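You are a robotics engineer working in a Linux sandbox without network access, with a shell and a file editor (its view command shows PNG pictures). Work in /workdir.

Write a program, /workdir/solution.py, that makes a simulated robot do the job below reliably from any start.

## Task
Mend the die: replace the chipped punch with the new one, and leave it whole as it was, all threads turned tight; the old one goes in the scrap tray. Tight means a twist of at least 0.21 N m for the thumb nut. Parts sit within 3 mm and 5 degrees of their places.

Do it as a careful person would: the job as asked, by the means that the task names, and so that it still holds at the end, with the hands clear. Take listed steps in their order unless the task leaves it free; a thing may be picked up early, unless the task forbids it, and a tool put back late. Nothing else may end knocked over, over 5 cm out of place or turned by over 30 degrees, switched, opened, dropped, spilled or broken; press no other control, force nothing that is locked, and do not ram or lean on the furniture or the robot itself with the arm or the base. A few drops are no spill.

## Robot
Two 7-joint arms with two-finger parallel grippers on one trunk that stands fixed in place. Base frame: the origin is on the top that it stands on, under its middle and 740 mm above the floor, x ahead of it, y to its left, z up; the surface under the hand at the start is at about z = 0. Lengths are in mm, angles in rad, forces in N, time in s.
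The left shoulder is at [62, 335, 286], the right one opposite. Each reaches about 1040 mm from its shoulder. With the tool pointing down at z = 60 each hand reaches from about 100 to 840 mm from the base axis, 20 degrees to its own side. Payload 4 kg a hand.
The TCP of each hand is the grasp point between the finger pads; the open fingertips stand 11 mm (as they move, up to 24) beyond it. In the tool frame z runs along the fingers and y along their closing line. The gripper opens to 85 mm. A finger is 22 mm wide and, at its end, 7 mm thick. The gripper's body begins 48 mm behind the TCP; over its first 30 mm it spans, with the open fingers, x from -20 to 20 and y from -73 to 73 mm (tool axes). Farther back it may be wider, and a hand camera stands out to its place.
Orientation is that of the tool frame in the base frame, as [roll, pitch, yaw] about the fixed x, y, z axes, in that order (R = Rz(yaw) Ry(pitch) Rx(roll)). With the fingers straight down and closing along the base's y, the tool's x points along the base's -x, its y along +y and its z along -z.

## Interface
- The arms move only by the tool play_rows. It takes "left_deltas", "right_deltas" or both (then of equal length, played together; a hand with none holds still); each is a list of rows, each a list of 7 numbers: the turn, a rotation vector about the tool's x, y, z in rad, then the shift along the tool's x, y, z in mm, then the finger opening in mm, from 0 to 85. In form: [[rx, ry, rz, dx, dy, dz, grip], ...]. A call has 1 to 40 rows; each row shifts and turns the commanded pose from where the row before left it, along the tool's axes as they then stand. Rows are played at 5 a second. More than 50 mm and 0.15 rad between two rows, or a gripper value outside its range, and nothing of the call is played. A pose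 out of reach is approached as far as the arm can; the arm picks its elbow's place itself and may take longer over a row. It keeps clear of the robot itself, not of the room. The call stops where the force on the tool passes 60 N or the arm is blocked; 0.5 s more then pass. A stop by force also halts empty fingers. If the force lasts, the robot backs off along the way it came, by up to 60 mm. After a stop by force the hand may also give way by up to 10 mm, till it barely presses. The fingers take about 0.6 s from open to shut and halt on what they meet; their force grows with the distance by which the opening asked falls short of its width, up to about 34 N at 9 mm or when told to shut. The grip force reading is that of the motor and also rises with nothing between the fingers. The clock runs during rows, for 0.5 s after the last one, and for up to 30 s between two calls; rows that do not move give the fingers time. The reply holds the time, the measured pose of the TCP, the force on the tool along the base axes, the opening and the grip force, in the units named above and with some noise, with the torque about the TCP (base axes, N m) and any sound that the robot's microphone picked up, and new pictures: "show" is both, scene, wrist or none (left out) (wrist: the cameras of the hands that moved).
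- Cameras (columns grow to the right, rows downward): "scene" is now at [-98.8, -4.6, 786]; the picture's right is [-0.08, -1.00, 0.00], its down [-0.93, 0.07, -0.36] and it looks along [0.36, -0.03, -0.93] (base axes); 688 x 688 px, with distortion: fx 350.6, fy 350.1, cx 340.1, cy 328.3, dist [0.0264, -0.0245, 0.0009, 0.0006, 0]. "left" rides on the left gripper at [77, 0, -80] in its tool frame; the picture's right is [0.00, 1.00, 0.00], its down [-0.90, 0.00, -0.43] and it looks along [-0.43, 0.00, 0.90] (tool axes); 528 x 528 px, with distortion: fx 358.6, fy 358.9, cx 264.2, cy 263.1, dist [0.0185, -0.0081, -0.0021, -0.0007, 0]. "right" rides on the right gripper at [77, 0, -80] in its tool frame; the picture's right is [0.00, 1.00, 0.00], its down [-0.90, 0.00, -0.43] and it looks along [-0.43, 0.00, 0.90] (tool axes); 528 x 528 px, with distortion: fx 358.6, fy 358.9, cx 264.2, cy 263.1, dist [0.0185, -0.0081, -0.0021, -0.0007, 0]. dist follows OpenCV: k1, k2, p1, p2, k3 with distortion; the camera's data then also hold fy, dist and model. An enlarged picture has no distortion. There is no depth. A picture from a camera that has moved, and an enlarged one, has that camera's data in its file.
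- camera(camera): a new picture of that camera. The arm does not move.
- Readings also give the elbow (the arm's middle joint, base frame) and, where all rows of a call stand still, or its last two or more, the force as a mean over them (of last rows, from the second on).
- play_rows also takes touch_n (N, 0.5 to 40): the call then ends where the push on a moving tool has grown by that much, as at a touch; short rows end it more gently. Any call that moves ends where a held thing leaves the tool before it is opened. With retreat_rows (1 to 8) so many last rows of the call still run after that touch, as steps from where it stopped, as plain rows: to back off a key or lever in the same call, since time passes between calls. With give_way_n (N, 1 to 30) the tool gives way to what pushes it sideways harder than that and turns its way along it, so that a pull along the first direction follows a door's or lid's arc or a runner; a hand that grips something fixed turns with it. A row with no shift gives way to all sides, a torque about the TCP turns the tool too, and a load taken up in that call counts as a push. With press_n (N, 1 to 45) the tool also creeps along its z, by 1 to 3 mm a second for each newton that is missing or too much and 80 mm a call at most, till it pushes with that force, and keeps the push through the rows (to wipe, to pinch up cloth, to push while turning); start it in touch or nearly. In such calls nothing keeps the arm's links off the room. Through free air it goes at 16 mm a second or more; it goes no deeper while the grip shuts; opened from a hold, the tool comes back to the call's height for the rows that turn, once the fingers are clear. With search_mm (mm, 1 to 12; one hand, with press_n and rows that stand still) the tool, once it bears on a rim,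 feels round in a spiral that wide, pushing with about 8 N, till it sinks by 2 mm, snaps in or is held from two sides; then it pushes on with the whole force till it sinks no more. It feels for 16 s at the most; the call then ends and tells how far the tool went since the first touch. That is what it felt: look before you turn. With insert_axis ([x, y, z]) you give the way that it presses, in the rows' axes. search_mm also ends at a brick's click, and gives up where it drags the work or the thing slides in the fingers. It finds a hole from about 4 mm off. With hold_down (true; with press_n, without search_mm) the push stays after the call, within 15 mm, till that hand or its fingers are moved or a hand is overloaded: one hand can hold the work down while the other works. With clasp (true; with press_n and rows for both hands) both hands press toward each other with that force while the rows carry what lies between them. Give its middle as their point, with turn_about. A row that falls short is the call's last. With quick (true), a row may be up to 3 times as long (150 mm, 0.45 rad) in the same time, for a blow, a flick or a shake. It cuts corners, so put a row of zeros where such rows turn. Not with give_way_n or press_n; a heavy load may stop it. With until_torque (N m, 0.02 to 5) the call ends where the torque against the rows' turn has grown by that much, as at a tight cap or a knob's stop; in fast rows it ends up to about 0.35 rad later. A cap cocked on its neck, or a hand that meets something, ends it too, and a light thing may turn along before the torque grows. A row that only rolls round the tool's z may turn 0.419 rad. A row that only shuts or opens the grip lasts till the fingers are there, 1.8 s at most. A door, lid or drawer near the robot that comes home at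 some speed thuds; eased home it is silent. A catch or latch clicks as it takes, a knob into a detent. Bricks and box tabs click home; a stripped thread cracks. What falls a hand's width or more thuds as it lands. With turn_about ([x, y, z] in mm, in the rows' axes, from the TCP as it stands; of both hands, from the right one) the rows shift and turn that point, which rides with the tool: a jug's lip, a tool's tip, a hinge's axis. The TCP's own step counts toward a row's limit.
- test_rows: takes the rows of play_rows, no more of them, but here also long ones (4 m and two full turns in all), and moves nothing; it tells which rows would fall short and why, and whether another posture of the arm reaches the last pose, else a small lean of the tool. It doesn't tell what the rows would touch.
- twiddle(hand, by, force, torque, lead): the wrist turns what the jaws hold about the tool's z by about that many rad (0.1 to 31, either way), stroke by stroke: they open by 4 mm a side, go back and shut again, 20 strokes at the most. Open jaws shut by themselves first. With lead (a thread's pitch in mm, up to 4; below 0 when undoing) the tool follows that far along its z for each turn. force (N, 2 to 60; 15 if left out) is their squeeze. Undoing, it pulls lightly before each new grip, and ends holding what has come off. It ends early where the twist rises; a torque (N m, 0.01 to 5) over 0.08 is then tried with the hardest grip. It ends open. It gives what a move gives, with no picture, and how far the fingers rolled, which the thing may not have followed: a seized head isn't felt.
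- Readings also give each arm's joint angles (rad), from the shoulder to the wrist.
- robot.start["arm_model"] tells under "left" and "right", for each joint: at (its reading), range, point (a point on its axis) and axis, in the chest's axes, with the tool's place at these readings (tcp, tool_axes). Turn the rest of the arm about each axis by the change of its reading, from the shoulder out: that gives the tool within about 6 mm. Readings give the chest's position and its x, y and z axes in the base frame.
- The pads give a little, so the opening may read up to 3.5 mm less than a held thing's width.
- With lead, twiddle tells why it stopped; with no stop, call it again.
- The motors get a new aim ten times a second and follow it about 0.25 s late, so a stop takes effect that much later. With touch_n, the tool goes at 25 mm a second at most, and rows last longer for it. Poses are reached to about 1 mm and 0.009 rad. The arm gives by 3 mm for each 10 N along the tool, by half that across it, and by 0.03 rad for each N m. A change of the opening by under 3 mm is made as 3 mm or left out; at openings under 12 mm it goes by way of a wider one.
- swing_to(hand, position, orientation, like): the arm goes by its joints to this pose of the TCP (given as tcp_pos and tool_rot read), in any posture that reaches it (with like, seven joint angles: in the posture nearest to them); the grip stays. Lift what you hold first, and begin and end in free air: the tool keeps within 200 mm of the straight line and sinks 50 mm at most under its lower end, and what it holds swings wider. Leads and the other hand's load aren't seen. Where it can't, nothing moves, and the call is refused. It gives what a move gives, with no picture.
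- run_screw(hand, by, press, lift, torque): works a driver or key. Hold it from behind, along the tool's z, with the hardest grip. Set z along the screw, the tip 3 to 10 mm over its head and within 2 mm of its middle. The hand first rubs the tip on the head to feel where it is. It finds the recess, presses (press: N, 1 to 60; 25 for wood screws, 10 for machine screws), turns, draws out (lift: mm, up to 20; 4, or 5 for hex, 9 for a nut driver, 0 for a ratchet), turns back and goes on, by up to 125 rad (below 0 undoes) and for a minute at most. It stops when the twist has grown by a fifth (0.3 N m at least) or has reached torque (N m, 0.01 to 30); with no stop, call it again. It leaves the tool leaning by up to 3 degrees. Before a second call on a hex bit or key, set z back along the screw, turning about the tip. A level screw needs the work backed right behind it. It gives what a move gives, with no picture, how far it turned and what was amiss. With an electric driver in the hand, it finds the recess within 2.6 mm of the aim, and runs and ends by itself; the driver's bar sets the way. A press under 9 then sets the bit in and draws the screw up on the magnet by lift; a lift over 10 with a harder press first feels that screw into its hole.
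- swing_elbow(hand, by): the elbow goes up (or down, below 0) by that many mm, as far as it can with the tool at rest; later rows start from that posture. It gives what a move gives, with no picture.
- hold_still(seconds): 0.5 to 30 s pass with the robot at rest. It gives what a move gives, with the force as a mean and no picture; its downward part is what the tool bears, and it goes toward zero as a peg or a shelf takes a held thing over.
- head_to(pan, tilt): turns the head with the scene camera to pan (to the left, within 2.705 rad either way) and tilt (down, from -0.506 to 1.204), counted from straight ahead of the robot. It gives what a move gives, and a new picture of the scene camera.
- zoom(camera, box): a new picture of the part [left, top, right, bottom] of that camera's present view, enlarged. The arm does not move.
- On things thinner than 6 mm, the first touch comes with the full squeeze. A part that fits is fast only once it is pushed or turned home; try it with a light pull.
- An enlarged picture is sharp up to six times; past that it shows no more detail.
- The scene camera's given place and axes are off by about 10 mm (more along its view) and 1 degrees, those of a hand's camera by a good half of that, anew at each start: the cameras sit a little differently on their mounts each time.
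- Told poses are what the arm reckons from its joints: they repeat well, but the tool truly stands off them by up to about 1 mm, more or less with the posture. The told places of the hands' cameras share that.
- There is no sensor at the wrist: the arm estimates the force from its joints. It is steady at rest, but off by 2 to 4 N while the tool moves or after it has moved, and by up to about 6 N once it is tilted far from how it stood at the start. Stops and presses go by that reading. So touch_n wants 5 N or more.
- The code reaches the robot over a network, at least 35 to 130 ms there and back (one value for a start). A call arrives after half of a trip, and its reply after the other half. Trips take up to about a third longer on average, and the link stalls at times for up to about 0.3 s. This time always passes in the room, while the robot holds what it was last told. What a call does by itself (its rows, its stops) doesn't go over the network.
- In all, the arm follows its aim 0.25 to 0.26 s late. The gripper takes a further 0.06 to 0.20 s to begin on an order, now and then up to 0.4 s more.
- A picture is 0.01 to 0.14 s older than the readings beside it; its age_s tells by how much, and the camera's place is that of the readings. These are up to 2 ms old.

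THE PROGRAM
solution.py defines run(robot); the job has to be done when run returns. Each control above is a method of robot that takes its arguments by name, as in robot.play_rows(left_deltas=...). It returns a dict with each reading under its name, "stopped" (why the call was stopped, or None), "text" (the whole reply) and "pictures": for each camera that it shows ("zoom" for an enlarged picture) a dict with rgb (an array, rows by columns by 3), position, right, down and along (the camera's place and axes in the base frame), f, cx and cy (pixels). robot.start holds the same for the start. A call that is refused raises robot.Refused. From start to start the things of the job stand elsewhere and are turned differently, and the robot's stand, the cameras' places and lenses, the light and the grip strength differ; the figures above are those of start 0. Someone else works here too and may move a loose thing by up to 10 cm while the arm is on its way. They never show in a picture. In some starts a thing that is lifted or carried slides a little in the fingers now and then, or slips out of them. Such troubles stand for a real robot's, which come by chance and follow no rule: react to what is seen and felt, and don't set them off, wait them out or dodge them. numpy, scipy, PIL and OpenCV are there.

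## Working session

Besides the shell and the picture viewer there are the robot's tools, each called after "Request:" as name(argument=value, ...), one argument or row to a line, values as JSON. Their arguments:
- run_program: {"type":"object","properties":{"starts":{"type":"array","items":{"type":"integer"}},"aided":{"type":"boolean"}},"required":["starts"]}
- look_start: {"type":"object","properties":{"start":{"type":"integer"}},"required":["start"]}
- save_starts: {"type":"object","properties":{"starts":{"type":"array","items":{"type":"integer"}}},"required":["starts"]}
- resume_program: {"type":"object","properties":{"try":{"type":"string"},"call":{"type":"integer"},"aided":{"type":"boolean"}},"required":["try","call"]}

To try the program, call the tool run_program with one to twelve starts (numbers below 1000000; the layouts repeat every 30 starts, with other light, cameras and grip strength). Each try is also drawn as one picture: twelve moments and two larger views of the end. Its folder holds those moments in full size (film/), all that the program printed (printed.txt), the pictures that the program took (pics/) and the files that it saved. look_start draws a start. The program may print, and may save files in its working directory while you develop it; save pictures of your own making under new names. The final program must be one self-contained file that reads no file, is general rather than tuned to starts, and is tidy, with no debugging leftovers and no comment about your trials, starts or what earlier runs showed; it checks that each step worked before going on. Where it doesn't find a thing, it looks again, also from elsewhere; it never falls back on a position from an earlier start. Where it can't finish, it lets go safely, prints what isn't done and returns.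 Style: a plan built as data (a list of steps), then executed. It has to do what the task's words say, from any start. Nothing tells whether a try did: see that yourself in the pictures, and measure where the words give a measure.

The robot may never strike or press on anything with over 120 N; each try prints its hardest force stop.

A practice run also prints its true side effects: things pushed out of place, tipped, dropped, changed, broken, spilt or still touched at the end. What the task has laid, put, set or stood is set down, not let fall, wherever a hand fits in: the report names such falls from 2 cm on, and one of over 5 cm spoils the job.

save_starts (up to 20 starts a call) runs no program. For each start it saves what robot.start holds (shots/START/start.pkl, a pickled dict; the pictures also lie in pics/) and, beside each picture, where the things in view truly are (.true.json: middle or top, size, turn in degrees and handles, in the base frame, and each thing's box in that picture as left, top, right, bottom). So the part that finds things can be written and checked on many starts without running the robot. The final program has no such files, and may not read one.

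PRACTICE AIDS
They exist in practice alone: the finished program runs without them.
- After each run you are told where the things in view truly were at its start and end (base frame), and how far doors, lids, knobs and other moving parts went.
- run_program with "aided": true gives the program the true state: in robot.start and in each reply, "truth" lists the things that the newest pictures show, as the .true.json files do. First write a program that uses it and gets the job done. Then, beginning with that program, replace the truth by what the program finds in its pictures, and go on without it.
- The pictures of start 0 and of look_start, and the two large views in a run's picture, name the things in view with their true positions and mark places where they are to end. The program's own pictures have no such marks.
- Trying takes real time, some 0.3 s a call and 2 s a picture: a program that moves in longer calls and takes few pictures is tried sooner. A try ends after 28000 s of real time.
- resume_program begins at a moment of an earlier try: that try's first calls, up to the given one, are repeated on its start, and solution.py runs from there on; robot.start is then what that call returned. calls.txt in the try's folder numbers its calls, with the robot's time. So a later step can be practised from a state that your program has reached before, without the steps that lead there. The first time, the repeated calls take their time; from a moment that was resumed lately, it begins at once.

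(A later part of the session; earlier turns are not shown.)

```bash
cd /workdir; wc -l src/*; cat src/a_base.py src/b_vision.py
```

```text
  333 src/a_base.py
  301 src/b_vision.py
  177 src/c_bench.py
  384 src/d_arm.py
  227 src/e_shop.py
  416 src/f_job.py
 1838 total
"""Mend a die: swap its chipped punch for the new one and put it together again.

The things of the job are modelled as stacks of simple solids.  The same models are matched to
the pictures, tell what hides what, and are the obstacles round which the arms' paths are planned.
Lengths are in mm, angles in rad, and poses are 4 x 4 matrices in the base frame.
"""
import itertools
import re
from collections import Counter
from dataclasses import dataclass

import cv2
import numpy as np
from numpy.linalg import inv, norm
from scipy.spatial.transform import Rotation


class Mishap(Exception):
    """Something did not go as planned; the step may be tried again."""


class NoWay(Mishap):
    """An arm cannot get where it should."""


# --------------------------------------------------------------------------------------- poses

EAST, NORTH, UP = np.eye(3)
DOWNWARD = np.column_stack([NORTH, EAST, -UP])      # a tool that points down, at heading 0
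HEADINGS = np.arange(24) * np.pi / 12


def turn(vector):
    """The rotation matrices of rotation vectors."""
    vector = np.array(vector, float)
    return Rotation.from_rotvec(vector.reshape(-1, 3)).as_matrix().reshape(vector.shape + (3,))


def turn_of(axes):
    """The rotation vectors of rotation matrices."""
    return Rotation.from_matrix(np.array(axes).reshape(-1, 3, 3)).as_rotvec().reshape(axes.shape[:-1])


def pose(position=(0, 0, 0), axes=np.eye(3)):
    position = np.asarray(position, float)
    result = np.zeros(np.broadcast_shapes(position.shape[:-1], axes.shape[:-2]) + (4, 4))
    result[..., :3, :3], result[..., :3, 3], result[..., 3, 3] = axes, position, 1
    return result


def spun(angle, axis=UP):
    return pose(axes=turn(np.multiply.outer(angle, axis)))


def pointing(headings, lean=0.):
    """The axes of a tool that points down but for a lean about its closing line."""
    return turn(np.multiply.outer(headings, UP)) @ DOWNWARD @ turn(np.multiply.outer(lean, NORTH))


def raised(frame, height):
    return pose(np.multiply.outer(height, UP)) @ frame


def placed(frame, points):
    """Points given in a frame, as seen from outside it."""
    return points @ np.swapaxes(frame[..., :3, :3], -1, -2) + frame[..., None, :3, 3]


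def nudge(frame, change):
    """The motion that shifts and turns by the six numbers of change, in the axes of frame."""
    return frame @ pose(change[..., :3], turn(change[..., 3:])) @ inv(frame)


def unit(vectors):
    return vectors / np.maximum(norm(vectors, axis=-1, keepdims=True), 1e-9)


def bearing(vectors):
    return np.arctan2(vectors[..., 1], vectors[..., 0])


def heading(frame):
    """The bearing of a frame's y axis: a tool's closing line, or the way across a plate."""
    return bearing(frame[..., :3, 1])


def wrapped(angle, period=2 * np.pi):
    return (angle + period / 2) % period - period / 2


def grid(*axes):
    return np.stack(np.meshgrid(*axes, indexing='ij'), -1).reshape(-1, len(axes))


def ranked(options, costs):
    """The options whose cost is finite, the cheapest first."""
    return options[np.argsort(costs, kind='stable')[:np.isfinite(costs).sum()]]


# -------------------------------------------------------------------------------------- things

@dataclass(frozen=True)
class Solid:
    """An upright box, or a cylinder where it has no width, in the frame of its thing."""
    length: float
    width: float
    bottom: float
    top: float
    colour: str = ''        # of its top face; a solid without one is not looked for
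    x: float = 0
    y: float = 0
    bevel: float = 0        # by this much the top face is smaller all round
    holes: tuple = ()       # (x, diameter) of each hole in the top face
    flanks: bool = False    # the outline of a cylinder's side is looked for as well

    @property
    def thick(self):
        """Whether it is more than an outline."""
        return self.top - self.bottom > 1

    @property
    def middle(self):
        return np.array([self.x, self.y, (self.top + self.bottom) / 2])

    def distance(self, points):
        x, y = np.abs(points[..., 0] - self.x), np.abs(points[..., 1] - self.y)
        z = np.maximum(self.bottom - points[..., 2], points[..., 2] - self.top)
        if self.width:
            beyond = np.stack([x - self.length / 2, y - self.width / 2, z])
        else:
            beyond = np.stack([np.hypot(x, y) - self.length / 2, z])
        return norm(np.maximum(beyond, 0), axis=0) + np.minimum(beyond.max(0), 0)

    def crosses(self, points, eye):
        """Whether the solid stands between each point and the eye."""
        start = points - self.middle
        way = eye - points + 1e-9
        half = np.array([self.length, self.width or self.length, self.top - self.bottom]) / 2
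        ends = np.stack([(-half - start) / way, (half - start) / way])
        enter, leave = np.maximum(ends.min(0).max(-1), 0), np.minimum(ends.max(0).min(-1), 1)
        if self.width:
            return enter < leave
        nearest = -(start * way)[:, :2].sum(-1) / (way * way)[:, :2].sum(-1)
        passing = start + np.clip(nearest, enter, leave)[:, None] * way
        return (enter < leave) & (norm(passing[:, :2], axis=-1) < half[0])

    def patch(self, up):
        """Points on the side that is turned up, well within its edges."""
        if self.width:
            points = grid(np.linspace(-.44, .44, 9) * self.length, np.linspace(-.37, .37, 4) * self.width, [0])
        elif up[2] > .7:
            points = .3 * self.length * circle(0)[::3]
        else:
            return self.length / 2 * unit(up * (1, 1, 0)) + np.linspace(self.bottom + 3, self.top - 3, 7)[:, None] * UP
        for x, diameter in self.holes:
            points = points[norm(points - x * EAST, axis=-1) > diameter / 2 + 4]
        return points + (self.x, self.y, self.top)

    def contours(self, eye):
        """Its edges, each as points, their tangents, a point on the inner side and a colour."""
        centre = np.array([self.x, self.y, self.top])
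        a, b = self.length / 2 - self.bevel, self.width / 2 - self.bevel
        if self.width:
            for along, across, reach, offset in ((EAST, NORTH, a, b), (NORTH, EAST, b, a)) if eye[2] > self.top else ():
                steps = np.linspace(5 - reach, reach - 5, int(np.clip(reach / 2.5, 4, 32)))[:, None]
                for side in (-offset, offset):
                    yield centre + steps * along + side * across, along, centre, self.colour
        else:
            radial = circle(a)
            yield centre + a * radial, np.cross(UP, radial), centre - UP, self.colour
        for x, diameter in self.holes:
            radial, middle = circle(diameter / 2), centre + x * EAST
            yield middle + diameter / 2 * radial, np.cross(UP, radial), middle + diameter * radial, self.colour
        if self.flanks:
            axis = centre - np.arange(2, self.top - self.bottom - 1, 1.5)[:, None] * UP
            side = unit(np.cross(UP, eye - centre)) * self.length / 2
            for sign in (-1, 1):
                yield axis + sign * side, UP, axis, 'other'
            radial, foot = circle(self.length / 2), centre + (self.bottom - self.top) * UP
            yield foot + self.length / 2 * radial, np.cross(UP, radial), foot + 3 * UP, 'other'


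def circle(radius):
    angles = np.linspace(0, 2 * np.pi, int(np.clip(4 * radius, 20, 48)), endpoint=False)
    return np.column_stack([np.cos(angles), np.sin(angles), 0 * angles])


def rod(diameter, bottom, top, colour='', **details):
    return Solid(diameter, 0, bottom, top, colour, **details)


POST_X, PITCH, THREAD = 52, 1.25, 7.5       # the posts' places; their thread's pitch and length
SHOULDER = 93                               # the height at which the posts narrow to their studs
NUT_HOME = 98                               # the height of a nut's foot when it is screwed down
POST_HOLES = ((-POST_X, 14.5), (POST_X, 14.5))
DIE = (Solid(160, 96, 0, 20, 'dark', bevel=.4), Solid(126, 40, 20, 60),
       Solid(136, 44, 60, 70, 'steel', holes=((0, 11.2),)),
       *(rod(14, 70, 84, 'steel', x=x, bevel=.9) for x in (-22, 22)),
       *(rod(13, 70, SHOULDER, x=x) for x in (-POST_X, POST_X)),
       *(rod(8, SHOULDER, 115, 'steel', x=x, bevel=.9) for x in (-POST_X, POST_X)))
BACKING_PLATE = (Solid(136, 44, 0, 18, 'blue', holes=POST_HOLES),)
SHANK_PLATE = (Solid(136, 44, 0, 10, 'black', holes=POST_HOLES), rod(18, 10, 36.7, 'steel', bevel=.4))
NUT = (rod(30, 0, 15, 'gold', bevel=.9, holes=((0, 8.7),)),)
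PUNCH_STEM = (rod(9, 11, 30, flanks=True), rod(5, 0, 11, flanks=True))
NEW_PUNCH = (rod(14, 30, 44, 'gold', bevel=.9, flanks=True), *PUNCH_STEM)
OLD_PUNCH = (rod(14, 30, 44, 'red', flanks=True), *PUNCH_STEM)
TRAY_FLOOR = 4
TRAY = (Solid(130, 100, 25.9, 26, 'red'), Solid(130, 100, 2.4, 2.5, 'red'), Solid(130, 100, 0, TRAY_FLOOR),
        *(Solid(130, 5, 0, 26, y=y) for y in (-47.5, 47.5)), *(Solid(5, 100, 0, 26, x=x) for x in (-62.5, 62.5)))
RACK = (Solid(77, 37, 0, 33, 'white', holes=((-20, 10.5), (20, 10.5))), Solid(110, 17, 0, 3))
LEAFLET = (Solid(420, 297, -4, 0, 'other'), Solid(420, 230, -50, 0, y=-33))
MAST = (rod(94, 0, 46), rod(50, 46, 88), Solid(177, 46, 86, 118, x=-6.5), rod(72, 86, 118, x=-68))
POLE, POLE_FOOT = (rod(38, 0, 720),), pose((5, 0, 102), turn(-.248 * NORTH))
COLUMN = (rod(96, 0, 230), rod(112, 230, 345))

UPRIGHT = np.eye(4)
LEAFLET_STANDING = pose((0, 0, 132.5), turn(1.1 * EAST))
PUNCH_LYING = pose((0, 0, 2.5), turn(1.44 * NORTH))
NUT_ON_RIM = pose((0, 0, 14.7), turn(np.pi / 2 * NORTH))


class Thing:
    """Solids with a pose.  A thing may ride on a carrier: the die, the tray or an arm."""

    def __init__(self, name, solids, where=None, postures=(UPRIGHT,), doubt=0):
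        self.name, self.solids, self.body = name, solids, solids[0]
        self.postures = postures        # the ways in which it can rest on a level top
        self.doubt = doubt              # how far it may be from where it is thought to be
        self.carrier, self.found = None, where is not None
        self.local = where if self.found else postures[0]
        self.extent = max(norm([abs(s.x) + s.length / 2, abs(s.y) + (s.width or s.length) / 2,
                                max(s.top, -s.bottom)]) for s in solids)

    @property
    def known(self):
        return self.found and (self.carrier is None or self.carrier.known)

    @property
    def pose(self):
        return self.local if self.carrier is None else self.carrier.pose @ self.local

    @pose.setter
    def pose(self, where):
        self.local = where if self.carrier is None else inv(self.carrier.pose) @ where

    @property
    def centre(self):
        """The middle of its first solid."""
        return placed(self.pose, self.body.middle[None])[0]

    @property
    def upright(self):
        return self.pose[2, 2] > .7

    @property
    def breadth(self):
        return self.body.width or self.body.length

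    @property
    def round(self):
        """Whether it is the same however it is turned about the vertical."""
        return self.upright and not self.body.width

    def hand_over(self, carrier):
        where, self.carrier = self.pose, carrier
        self.pose = where

    def lose(self):
        self.hand_over(None)
        self.found = False

    def distance(self, points, within=100):
        local = placed(inv(self.pose), points)
        near = (local ** 2).sum(-1) < (self.extent + within) ** 2
        result, local = np.full(near.shape, float(within)), local[near]
        result[near] = np.min([solid.distance(local) for solid in self.solids if solid.thick], axis=0)
        return result

    def hides(self, points, eye):
        back = inv(self.pose)
        points, eye = placed(back, points), placed(back, eye[None])[0]
        return np.any([solid.crosses(points, eye) for solid in self.solids if solid.thick], axis=0)


class Part(Thing):
    """A thing that the hands move.

    Its seat is where it comes to rest when it is put on the die, in the die's frame, and its entry
    is how far above that it is still clear of the die.  Its handle is the solid by which it is gripped.
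    """

    def __init__(self, name, solids, seat, entry, postures=(UPRIGHT,), handle=0):
        super().__init__(name, solids, postures=postures)
        self.seat, self.entry, self.handle = pose(seat), entry, solids[handle]
        self.girth = self.handle.width or self.handle.length
        self.opening = self.girth + 13

    @property
    def handle_height(self):
        return self.handle.top - self.handle.bottom if self.upright else self.girth

    def grasps(self, lean, headings=HEADINGS):
        """The poses of a tool that grips it with this lean, with the fingertips just above the handle's foot."""
        if self.body.width:
            headings = heading(self.pose) + np.array([0, np.pi])
        elif not self.upright:
            headings = bearing(self.pose[:3, 2]) + np.array([-np.pi / 2, np.pi / 2])
        depth, sine = .39 * (self.handle_height if self.upright else 14), np.sin(lean)
        depth = min(depth, (depth - (11 - 10 * abs(sine)) * abs(sine)) / np.cos(lean))
        middle = placed(self.pose, self.handle.middle[None])[0]
        return pose(middle, pointing(headings, lean)) @ pose((10 * sine, 0, depth - fingertip(self.girth)))

    def grasp_like(self, tool, lean=0.):
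        """Its grasp with this lean whose heading is nearest to that of the tool."""
        grasps = self.grasps(lean, heading(tool)[None])
        return grasps[np.argmin(np.abs(wrapped(heading(grasps) - heading(tool))))]

    def turnings(self, where):
        """The poses that are as good as this one."""
        return where @ spun(HEADINGS) if where[2, 2] > .7 and not self.body.width else where[None]

    def balls(self):
        """Balls in its own frame that roughly fill it."""
        if self.body.width:
            return np.array([(x, y, 9, 11) for x in np.linspace(-60, 60, 7) for y in (-13, 13)])
        if self.body.flanks:
            return np.array([(0, 0, z, 6) for z in (6, 17, 28, 38)])
        return np.column_stack([8 * circle(0)[::4] + 7.5 * UP, np.full(5, 7.5)])


def fingertip(gap):
    """How far the fingertips stand beyond the TCP at this opening."""
    return np.interp(gap, [0, 14, 30, 44, 60, 85], [24.3, 24.4, 23.8, 22.2, 19.3, 11])


# -------------------------------------------------------------------------------------- vision

ROOM = (-400, 800), (-800, 800)         # the ranges of x and y in which things are looked for
COLOURS = ('mat', 'other', 'gold', 'red', 'blue', 'dark', 'black', 'steel', 'white')
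COARSE, FINE = (3, 2, 1.2, .8, .8), (1.2, .8, .8)       # how far edges are looked for, round by round


def colour_bits(rgb):
    """For each pixel, one bit for each of COLOURS that it may pass for."""
    hue, sat, val = cv2.split(cv2.cvtColor(rgb / 255, cv2.COLOR_RGB2HSV))
    green = (hue > 125) & (hue < 185) & (sat > .35) & (val > .08)
< truncated lines 354-358 >
... 1.35 - val)) & (val > .12),
                 dark=(sat < .35) & (val < .62) | bluish & (sat > .2) | ~green & (val < .15),
                 steel=sat < .35, white=(sat < .34) & (val > .45))
    tests['black'] = tests['dark'] & ~tests['blue']
    return sum(tests[name].astype(np.uint16) << bit for bit, name in enumerate(COLOURS))


def camera_pose(picture):
    axes = np.column_stack([picture['right'], picture['down'], picture['along']])
    return pose(picture['position'], turn(turn_of(axes)))


class Camera:
    """One of the robot's cameras, with what is known of the error in its told place."""

    def __init__(self, name, picture, doubt, arm=None):
        self.name, self.doubt, self.arm = name, doubt, arm
        self.focus, self.middle = picture['f'], np.array([picture['cx'], picture['cy']])
        self.size = len(picture['rgb'])
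        self.mount = inv(arm.pose) @ camera_pose(picture) if arm else camera_pose(picture)
        self.correction, self.calibrated = np.eye(4), False

    @property
    def pose(self):
        return (self.arm.pose @ self.mount if self.arm else self.mount) @ self.correction

    def told(self, picture):
        """The told pose for a picture.  On a hand, the place is reckoned from the tool's, so that the two agree."""
        told = camera_pose(picture)
        return pose((self.arm.pose @ self.mount)[:3, 3], told[:3, :3]) if self.arm else told

    def box(self, point, radius):
        """The part of the picture that shows a ball round this point."""
        x, y, depth = placed(inv(self.pose), point[None])[0]
        half = np.clip(radius * self.focus / max(depth, 1), self.size / 12, self.size / 2)
        middle = np.clip(self.middle + self.focus * np.array([x, y]) / max(depth, 1), half, self.size - half)
        corner = (middle - half).astype(int)
        return [*corner.tolist(), *(corner + int(2 * half)).tolist()]

    def adopt(self, view, doubt):
        """Take over the error that was found in the place of this view."""
        self.correction, self.doubt, self.calibrated = inv(view.told) @ view.pose, doubt, True
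        view.doubt = doubt


class View:
    """An undistorted picture, the place of its camera, and which of its pixels the robot leaves clear."""

    def __init__(self, picture, camera, balls):
        self.told, self.doubt = camera.told(picture), camera.doubt
        self.pose = self.told @ camera.correction
        self.focus, self.middle = picture['f'], np.array([picture['cx'], picture['cy']])
        self.rgb = cv2.GaussianBlur(picture['rgb'].astype(np.float32), (0, 0), .8)
        self.bits = colour_bits(self.rgb)
        self.clear = self.clear_of(balls)

    def clear_of(self, balls):
        height, width = self.bits.shape
        pixels = grid(np.arange(1.5, height, 4), np.arange(1.5, width, 4))[:, ::-1]
        rays = unit(np.column_stack([(pixels - self.middle) / self.focus, np.ones(len(pixels))]))
        centres = placed(inv(self.pose), balls[:, :3])
        tangents = (centres ** 2).sum(-1) - balls[:, 3] ** 2
        ahead = (tangents > 400) & (centres[:, 2] > 0)
        missed = (rays @ centres[ahead].T < np.sqrt(tangents[ahead])).all(-1)
        clear = cv2.resize(missed.reshape(len(np.arange(1.5, height, 4)), -1).astype(np.uint8), (width, height)) > 0
        clear[:2] = clear[-2:] = clear[:, :2] = clear[:, -2:] = False
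        return clear

    @property
    def eye(self):
        return self.pose[:3, 3]

    def project(self, points):
        local = placed(inv(self.pose), points)
        return local[..., :2] * (self.focus / np.maximum(local[..., 2:], 1)) + self.middle

    def pixel_size(self, point):
        return max((point - self.eye) @ self.pose[:3, 2], 20) / self.focus

    def lookup(self, points):
        """The pixels that show these points, as an index, and whether those are in clear view."""
        pixels = np.clip(self.project(points) + .5, 0, np.array(self.bits.shape[::-1]) - 1).astype(int)
        index = pixels[..., 1], pixels[..., 0]
        return index, self.clear[index]

    def shows(self, points, colour):
        index, clear = self.lookup(points)
        return clear & (self.bits[index] >> COLOURS.index(colour) & 1 > 0)

    def sees(self, points, things=()):
        """Whether each point is in the picture with neither the robot nor a thing before it."""
        seen = self.lookup(points)[1]
        for thing in things:
            if seen.any():
                seen[seen] = ~thing.hides(points[seen], self.eye)
        return seen


@dataclass
class Marks:
    """Points on the edges of things, with normals that point outward, square to the line of sight."""
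    points: np.ndarray
    normals: np.ndarray
    colours: np.ndarray

    @classmethod
    def of(cls, things, eye):
        found = [(np.zeros((0, 3)), np.zeros((0, 3)), np.zeros(0, int))]
        for thing in things:
            local_eye = placed(inv(thing.pose), eye[None])[0]
            for solid in thing.solids:
                for points, tangents, inner, colour in solid.contours(local_eye) if solid.colour or solid.flanks else ():
                    normals = unit(np.cross(tangents, points - local_eye))
                    normals *= np.sign((normals * (points - inner)).sum(-1, keepdims=True))
                    if colour:
                        found.append((placed(thing.pose, points), normals @ thing.pose[:3, :3].T,
                                      np.full(len(points), COLOURS.index(colour))))
        return cls(*map(np.concatenate, zip(*found)))

    def __getitem__(self, chosen):
        return Marks(self.points[chosen], self.normals[chosen], self.colours[chosen])

    def __len__(self):
        return len(self.points)

    def seen_in(self, view, things):
        return self[view.sees(self.points + .5 * self.normals + 1.5 * unit(view.eye - self.points), things)]

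    def contrast(self, view, motions, reach):
        """For each motion of the marks, how well they lie on edges with their colour inside."""
        scores = []
        for some in np.array_split(motions, 1 + len(motions) * len(self) // 100000):
            inner, seen = view.lookup(placed(some, self.points - reach * self.normals))
            outer, seen_too = view.lookup(placed(some, self.points + reach * self.normals))
            colour = (view.bits[inner] >> self.colours & 1) * (1 - (view.bits[outer] >> self.colours & 1))
            step = np.minimum(np.abs(view.rgb[inner] - view.rgb[outer]).sum(-1) / 60, 1)
            scores.append(((colour + step) * (seen & seen_too)).mean(-1))
        return np.concatenate(scores)

    def offsets(self, view, reach):
        """How far along its normal the picture has an edge near each mark, and how clear that is."""
        pixel = view.pixel_size(self.points.mean(0))
        reach, spacing = max(reach, 2 * pixel), max(reach / 16, pixel / 2)
        steps = np.arange(-round(reach / spacing) - 2, round(reach / spacing) + 3) * spacing
        pixels = view.project(self.points[:, None] + steps[:, None] * self.normals[:, None])
        profile = cv2.remap(view.rgb, pixels.astype(np.float32), None, cv2.INTER_LINEAR, None, cv2.BORDER_REPLICATE)
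        slope, steps = norm(profile[:, 2:] - profile[:, :-2], axis=-1) * pixel / spacing, steps[1:-1]
        before, middle, after = slope[:, :-2], slope[:, 1:-1], slope[:, 2:]
        merit = np.sqrt(middle) * (middle >= before) * (middle > after) * np.exp(-(steps[1:-1] / reach) ** 2)
        best = np.arange(len(self)), merit.argmax(-1)
        shift = (after - before)[best] / np.maximum(2 * (2 * middle - before - after)[best], 1e-6)
        clearness = np.clip((middle[best] - 3) / 12, 0, 1) * (merit[best] > 0)
        return steps[1:-1][best[1]] + np.clip(shift, -.5, .5) * spacing, clearness


def leverage(marks, frame):
    """How far each mark moves along its normal for each of the six ways in which frame may move."""
    normals = marks.normals @ frame[:3, :3]
    return np.hstack([normals, np.cross(placed(inv(frame), marks.points), normals)])


def search(view, things, others, frame, spans):
    """Move things[0], with the rest riding on it, to its best match within spans in the axes of frame."""
    marks = Marks.of(things, view.eye).seen_in(view, things + others)
    if len(marks) < 12:
        return
    marks = marks[::1 + len(marks) // 160]
    arm = norm(marks.points - frame[:3, 3], axis=-1).mean()
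    step = max(1.2, view.pixel_size(frame[:3, 3]), max(spans[:3]) / 9)
    counts = np.ceil(np.multiply(spans, [1, 1, 1, arm, arm, arm]) / step).astype(int)
    changes = grid(*(np.linspace(-span, span, 2 * count + 1) for span, count in zip(spans, counts)))
    motions = nudge(frame, changes)
    remoteness = norm(changes / np.maximum(spans, 1e-9), axis=-1)
    things[0].pose = motions[np.argmax(marks.contrast(view, motions, step) - .03 * remoteness)] @ things[0].pose


def settle(views, things, others, frame, leeway, reaches, camera_leeway=np.zeros(6)):
    """Fit the pose of things[0], and with camera_leeway that of the views, to the edges in the views."""
    leeway = np.maximum(np.r_[leeway, camera_leeway], 1e-6)
    total = np.zeros(12)
    for reach in reaches:
        rows, misses, weights, scales = [], [], [], []
        for view in views:
            marks = Marks.of(things, view.eye).seen_in(view, things + others)
            if len(marks):
                miss, clearness = marks.offsets(view, reach)
                rows.append(np.hstack([leverage(marks, frame), -leverage(marks, view.pose)]))
                misses.append(miss)
                weights.append(clearness)
                scales.append(np.full(len(marks), max(reach / 3, view.pixel_size(frame[:3, 3]) / 2)))
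        if not rows:
            break
        rows, misses, weights, scales = map(np.concatenate, (rows, misses, weights, scales))
        change = np.zeros(12)
        for _ in range(6):
            trust = weights / (scales ** 2 + (misses - rows @ change) ** 2) / 8
            change = np.linalg.solve((rows.T * trust) @ rows + np.diag(leeway ** -2.),
                                     (rows.T * trust) @ misses - total / leeway ** 2)
        total += change
        motion, step = nudge(frame, change[:6]), nudge(np.eye(4), change[6:])
        things[0].pose, frame = motion @ things[0].pose, motion @ frame
        for view in views:
            view.pose = view.pose @ step


def colouring(view, things, others, colour=None):
    """The share of the things' upper faces in view that shows their own colour, or this one."""
    shown = [[]]
    for thing, solid in ((thing, solid) for thing in things for solid in thing.solids if solid.colour):
        points = placed(thing.pose, solid.patch(thing.pose[2, :3]))
        seen = view.sees(points + unit(view.eye - points), things + others)
        own = 'other' if solid.colour == 'steel' else solid.colour      # steel mirrors whatever is over it
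        shown.append(view.shows(points[seen], colour or own))
    return np.concatenate(shown).sum() / max(sum(map(len, shown)), 3)


def agreement(view, things, others, colour=None):
    """How well the view bears out the things where they are thought to be, from 0 to 1.

    Edges are judged for each direction in the picture by itself, and the worst one counts.
    """
    marks = Marks.of(things, view.eye).seen_in(view, things + others)
    if len(marks) < 16:
        return 0
    slack = max(.6 + things[0].extent / 120, view.doubt / 6, view.pixel_size(marks.points.mean(0)))
    miss, clearness = marks.offsets(view, 1.5 * slack)
    weights = (marks.normals @ view.pose[:3, :3] @ circle(0)[:10].T) ** 4
    shares = ((np.abs(miss) < slack) & (clearness > .2)) @ weights / np.maximum(weights.sum(0), 2)
    return shares.min() * colouring(view, things, others, colour)


def fit(view, things, others, spans, leeway, axes=np.eye(3), colour=None):
    """Fit things[0] to the view, from where it is and after a search; tell how well the best fit agrees."""
    thing, before, fits = things[0], things[0].local, []
    for odds, reaches, searching in ((1, COARSE, False), (.95, FINE, False), (.85, COARSE, True)):
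        thing.local = before
        if searching:
            search(view, things, others, pose(thing.centre, axes), spans)
        settle([view], [thing], things[1:] + others, pose(thing.centre, axes), leeway, reaches)
        score = agreement(view, things, others, colour)
        fits.append((odds * score, score, thing.local))
    _, score, thing.local = max(fits, key=lambda each: each[0])
    return score


def exposure(view, thing, others):
    """The share of a thing's main outline that the view has a free sight of."""
    outline = Marks.of([Thing(thing.name, thing.solids[:1], thing.pose)], view.eye)
    outline = outline[outline.colours == COLOURS.index(thing.body.colour)]
    return len(outline.seen_in(view, [thing] + others)) / max(len(outline), 1)


def sightings(view, things, others, posture, top, count=6):
    """The likeliest poses of things[0] in this posture, anywhere on the bench's top."""
    thing, above = things[0], 2000 * UP
    thing.pose = posture
    marks = Marks.of(things, above)
    marks = marks[~np.any([each.hides(marks.points + .5 * marks.normals + 1.5 * UP, above) for each in things], 0)]
    marks = marks[::1 + len(marks) // 100]
    middle = thing.centre + thing.upright * (thing.body.top - thing.body.bottom) / 2 * UP
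    step = np.clip(thing.breadth / 12, 2, 14)
    cells = grid(*(np.arange(low, high, step) for low, high in ROOM), middle[2:])
    cells = cells[~view.shows(cells, 'mat')]
    if thing.breadth < 40:
        cells = cells[view.sees(cells, others)]
    ring = cells[:, None] + .33 * thing.breadth * circle(0)[::2]
    cells = cells[view.shows(ring, thing.body.colour).mean(-1) > .35]
    reach = norm(marks.points[:, :2] - middle[:2], axis=-1).max()
    period = 1e-9 if thing.round else np.pi if thing.upright else 2 * np.pi
    turns = spun(np.arange(0, period, 1.5 * step / reach)) @ pose(-middle)
    foot = marks.points[marks.points[:, 2] < marks.points[:, 2].min() + 15]
    cells = cells[top.distance(cells) < thing.extent / 3]
    motions, scores = np.zeros((0, 4, 4)), np.zeros(0)
    for some in np.array_split(cells, 1 + len(cells) * len(turns) // 20000):
        more = (pose(some)[:, None] @ turns).reshape(-1, 4, 4)
        more = more[(top.distance(placed(more, foot[::1 + len(foot) // 6])) < -15).mean(-1) > .6]
        motions, scores = np.concatenate([motions, more]), np.append(scores, marks[::5].contrast(view, more, step))
        best = np.argsort(-scores)[:4000]
        motions, scores = motions[best], scores[best]
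    scores, places, found = marks.contrast(view, motions, step), placed(motions, middle[None])[:, 0], []
    while len(found) < count and scores.max(initial=0) > .25:
        found.append(motions[scores.argmax()] @ posture)
        scores[norm(places - places[scores.argmax()], axis=-1) < min(thing.breadth / 2, 60)] = 0
    return found
```

```bash
cd /workdir; cat src/c_bench.py
```

```text
# --------------------------------------------------------------------------------------- bench

CELL = 5
FLOOR_PLAN = grid(*(np.arange(low, high, CELL) for low, high in ROOM), [0.]).reshape(
    (ROOM[0][1] - ROOM[0][0]) // CELL, -1, 3)
MATCH = .55         # the least agreement at which a thing counts as seen


class Bench:
    """What is known of the bench and of the things on it."""

    def __init__(self, columns):
        self.die, self.tray, self.rack = Thing('die', DIE), Thing('scrap tray', TRAY), Thing('rack', RACK)
        self.leaflet = Thing('leaflet', LEAFLET, postures=(LEAFLET_STANDING,))
        self.nuts = [Part(name, NUT, (x, 0, NUT_HOME + THREAD), 14, (UPRIGHT, NUT_ON_RIM))
                     for name, x in (('first nut', -POST_X), ('second nut', POST_X))]
        self.plates = [Part('shank plate', SHANK_PLATE, (0, 0, 88), 33, handle=1),
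                       Part('backing plate', BACKING_PLATE, (0, 0, 70), 51)]
        self.old_punch, self.new_punch = (Part(name, solids, (0, 0, 40), 36, (UPRIGHT, PUNCH_LYING))
                                          for name, solids in (('chipped punch', OLD_PUNCH), ('new punch', NEW_PUNCH)))
        for part in self.nuts + self.plates + [self.old_punch]:
            part.carrier, part.local, part.found = self.die, raised(part.seat, -THREAD * (part in self.nuts)), True
        self.things = [self.die, self.leaflet, self.tray, self.rack,
                       *self.nuts, *self.plates, self.old_punch, self.new_punch]
        self.fixtures = [Thing('mast', MAST, np.eye(4), doubt=3), Thing('pole', POLE, POLE_FOOT, doubt=5),
                         *(Thing('column', COLUMN, pose(foot), doubt=3) for foot in columns)]
        self.columns, self.top, self.walls = np.array(columns), None, []
        self.free = np.zeros(FLOOR_PLAN.shape[:2], bool)

    def __getitem__(self, name):
        return next(thing for thing in self.things if thing.name == name)

    def besides(self, *things):
        """Every known thing but these."""
        return [thing for thing in self.things + self.fixtures if thing.known and thing not in things]

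    def group(self, thing):
        """A thing and the parts by which it is also recognised."""
        return [thing] + [part for part in self.nuts + self.plates if part.carrier is thing]

    def trace(self, view):
        """Find the outline of the mat on which the robot stands, and any wall along its long sides."""
        colours, green = view.rgb[view.lookup(FLOOR_PLAN)[0]] + 1, view.shows(FLOOR_PLAN, 'mat')
        near = green & (np.abs(norm(FLOOR_PLAN, axis=-1) - 100) < 25) & (FLOOR_PLAN[..., 0] > 0)
        if not near.any():
            raise Mishap('the mat is not to be seen')
        usual = np.median(colours[near], axis=0)
        alike = green & (norm(unit(colours) - unit(usual), axis=-1) < .16) & (colours[..., 1] > .5 * usual[1])
        _, labels = cv2.connectedComponents(cv2.morphologyEx(alike.astype(np.uint8), cv2.MORPH_OPEN, np.ones((3, 3))))
        mat = np.isin(labels, labels[near]) & (labels > 0)
        middle, sides, angle = cv2.minAreaRect(FLOOR_PLAN[mat][:, :2].astype(np.float32))
        frame = pose((*middle, 0)) @ spun(np.radians(angle + 90 * (sides[0] < sides[1])))
        self.top, self.walls = Thing('mat', (Solid(max(sides), min(sides), -400, 400),), frame), []
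        for angle in (-np.pi / 2, np.pi / 2):
            edge = frame @ spun(angle) @ pose((min(sides) / 2 + 25, 0, 0))
            points = placed(edge, grid([0], np.linspace(-.5, .5, 30) * max(sides), [20, 60, 120, 180, 240]))
            points = points[view.sees(points, self.fixtures)]
            faced = (edge[:3, 3] - view.eye) @ edge[:3, 0] > 60
            if faced and view.shows(points, 'steel').sum() > max(10, .4 * len(points)):
                self.walls.append(Thing('wall', (Solid(600, 3000, -500, 2000, x=300),), edge, doubt=15))
        self.free[:] = False

    def note_free(self, view):
        """Enter in the floor plan where the view shows bare mat and where it shows something else."""
        cells = FLOOR_PLAN.reshape(-1, 3)
        seen = (view.sees(cells, self.besides()) & (self.top.distance(cells) < 0)).reshape(self.free.shape)
        well_seen = cv2.erode(seen.astype(np.uint8), np.ones((5, 5))) > 0
        self.free = self.free & ~well_seen | seen & view.shows(FLOOR_PLAN, 'mat')

    def seated(self, thing):
        """Whether it is a part that is thought to be in its place on the die."""
        if not (isinstance(thing, Part) and thing.upright and self.die.known):
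            return False
        return (np.abs((thing.pose - self.die.pose @ thing.seat)[:3, 3]) < (4, 4, 12)).all()

    def match(self, thing, view, span, colour=None):
        """Fit a thing to the view near where it is thought to be, and tell how well it agrees."""
        group, twist = self.group(thing), 0 if thing.round else min(.3, span / thing.extent)
        spans, leeway = [span, span, 0, 0, 0, twist], [3, 3, 0, 0, 0, twist]
        if self.seated(thing):
            thing.pose, spans, leeway = self.die.pose @ thing.seat, np.zeros(6), [1.5, 1.5, .9, 0, 0, .02]
            if thing in self.nuts:
                spans, leeway = [0, 0, 11, 0, 0, 0], [1, 1, 3, 0, 0, 0]
        return fit(view, group, self.besides(*group), spans, leeway, colour=colour)

    def confirm(self, thing, view, colour=None):
        """Whether the view shows the thing about where it is thought to be; if so, update its pose."""
        before, tests = thing.local, [(colour, MATCH)]
        if not colour and max(view.doubt, thing.doubt) < 2:
            tests.append(('other', .8))         # in a glare or a shadow, its edges alone have to do
        for shade, least in tests:
            if self.match(thing, view, 6 + max(view.doubt, thing.doubt), shade) > least:
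                thing.doubt = view.doubt
                return True
            thing.local = before
        return False

    def solitude(self, thing, view):
        """The share of bare mat in what the view shows of the bench close round a thing."""
        cells = FLOOR_PLAN[np.abs(thing.distance(FLOOR_PLAN) - 18) < 8]
        cells = cells[view.sees(cells, self.besides(thing) + [thing])]
        return view.shows(cells, 'mat').mean() if len(cells) > 10 else 1

    @staticmethod
    def clashes(thing, others):
        """Whether the thing would have to cut into another to be there."""
        points = placed(thing.pose, thing.balls()[:, :3]) if isinstance(thing, Part) else thing.centre[None]
        return any(other.distance(points).min() < -4 for other in others)

    def candidates(self, thing, view):
        """The poses in which the view may show the thing, each as (score, pose)."""
        before, found = thing.pose, []
        group = self.group(thing)
        others = self.besides(*group)
        guesses = [guess for posture in thing.postures for guess in sightings(view, group, others, posture, self.top)]
        if isinstance(thing, Part) and self.die.known:
            guesses.append(self.die.pose @ thing.seat)
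        for guess in guesses:
            thing.pose = guess
            score = self.match(thing, view, 6 + thing.breadth / 20)
            score *= min(1, .4 + exposure(view, thing, others)) * min(1, .3 + self.solitude(thing, view))
            flipped = thing.upright and abs(wrapped(heading(thing.pose) - heading(before))) > np.pi / 2
            least = MATCH / 2 if thing is self.leaflet else MATCH       # its edges merge with the wall
            if score > least and (self.seated(thing) or not self.clashes(thing, others)):
                found.append((score, thing.pose @ spun(np.pi * flipped)))
        thing.pose = before
        return found

    def enter(self, thing, where, doubt):
        """Note that the thing has been seen there, and what it rests on."""
        thing.carrier, thing.local, thing.doubt, thing.found = None, where, doubt, True
        in_tray = (np.abs(placed(inv(self.tray.pose), thing.centre[None])[0, :2]) < (60, 45)).all()
        if self.seated(thing):
            thing.hand_over(self.die)
        elif isinstance(thing, Part) and self.tray.known and in_tray:
            thing.hand_over(self.tray)

    def spot(self, thing, view):
        """Whether the view shows the thing anywhere; if so, update its pose."""
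        found = self.candidates(thing, view)
        if found:
            self.enter(thing, max(found, key=lambda each: each[0])[1], view.doubt)
        return bool(found)

    def refresh(self, view):
        """Update whatever stands on the bench by itself and lies well within the view."""
        for thing in self.things:
            if thing.known and thing.carrier is None and thing is not self.leaflet:
                group = self.group(thing)
                others = self.besides(*group)
                if exposure(view, thing, others) > .6 and not self.confirm(thing, view):
                    if colouring(view, group, others, 'mat') > .2:
                        self.spot(thing, view)
        self.note_free(view)

    def room(self, part, poses):
        """For each pose, the width of the bare strip of mat that would be left round the part."""
        spans = CELL * cv2.distanceTransform(cv2.medianBlur(self.free.astype(np.uint8), 3), cv2.DIST_L2, 5)
        ends = np.linspace(-1, 1, 5) * (part.body.length / 2 - 14) if part.body.width else np.zeros(1)
        points = placed(poses, np.outer(ends, EAST) + 10 * UP)
        cells = np.clip(np.rint((points - FLOOR_PLAN[0, 0])[..., :2] / CELL).astype(int), 0, np.array(spans.shape) - 1)
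        others = [thing.distance(points) - thing.doubt for thing in self.besides(part)
                  if isinstance(thing.carrier, (Thing, type(None)))]
        return np.min([spans[cells[..., 0], cells[..., 1]], *others], axis=0).min(-1) - part.breadth / 2

    def spots(self, part, spacing=4):
        """Upright poses on bare mat where the part may be set down, the handiest first."""
        cells = FLOOR_PLAN[::spacing, ::spacing][self.free[::spacing, ::spacing]]
        poses = (pose(cells)[:, None] @ spun(HEADINGS[::2] + heading(self.top.pose))).reshape(-1, 4, 4)
        room, places = self.room(part, poses), poses[:, :3, 3]
        cost = norm(places - self.die.centre, axis=-1) + 8 * np.maximum(30 - room, 0)
        cost += 2 * np.maximum(250 - norm(places[:, None] - self.columns, axis=-1).min(-1), 0)
        if self.new_punch.carrier is None and part is not self.new_punch:
            cost += 4 * np.maximum(90 + part.body.length / 2 - norm(places - self.new_punch.centre, axis=-1), 0)
        return ranked(poses, np.where(room > 12, cost, np.inf))[:3600]
```

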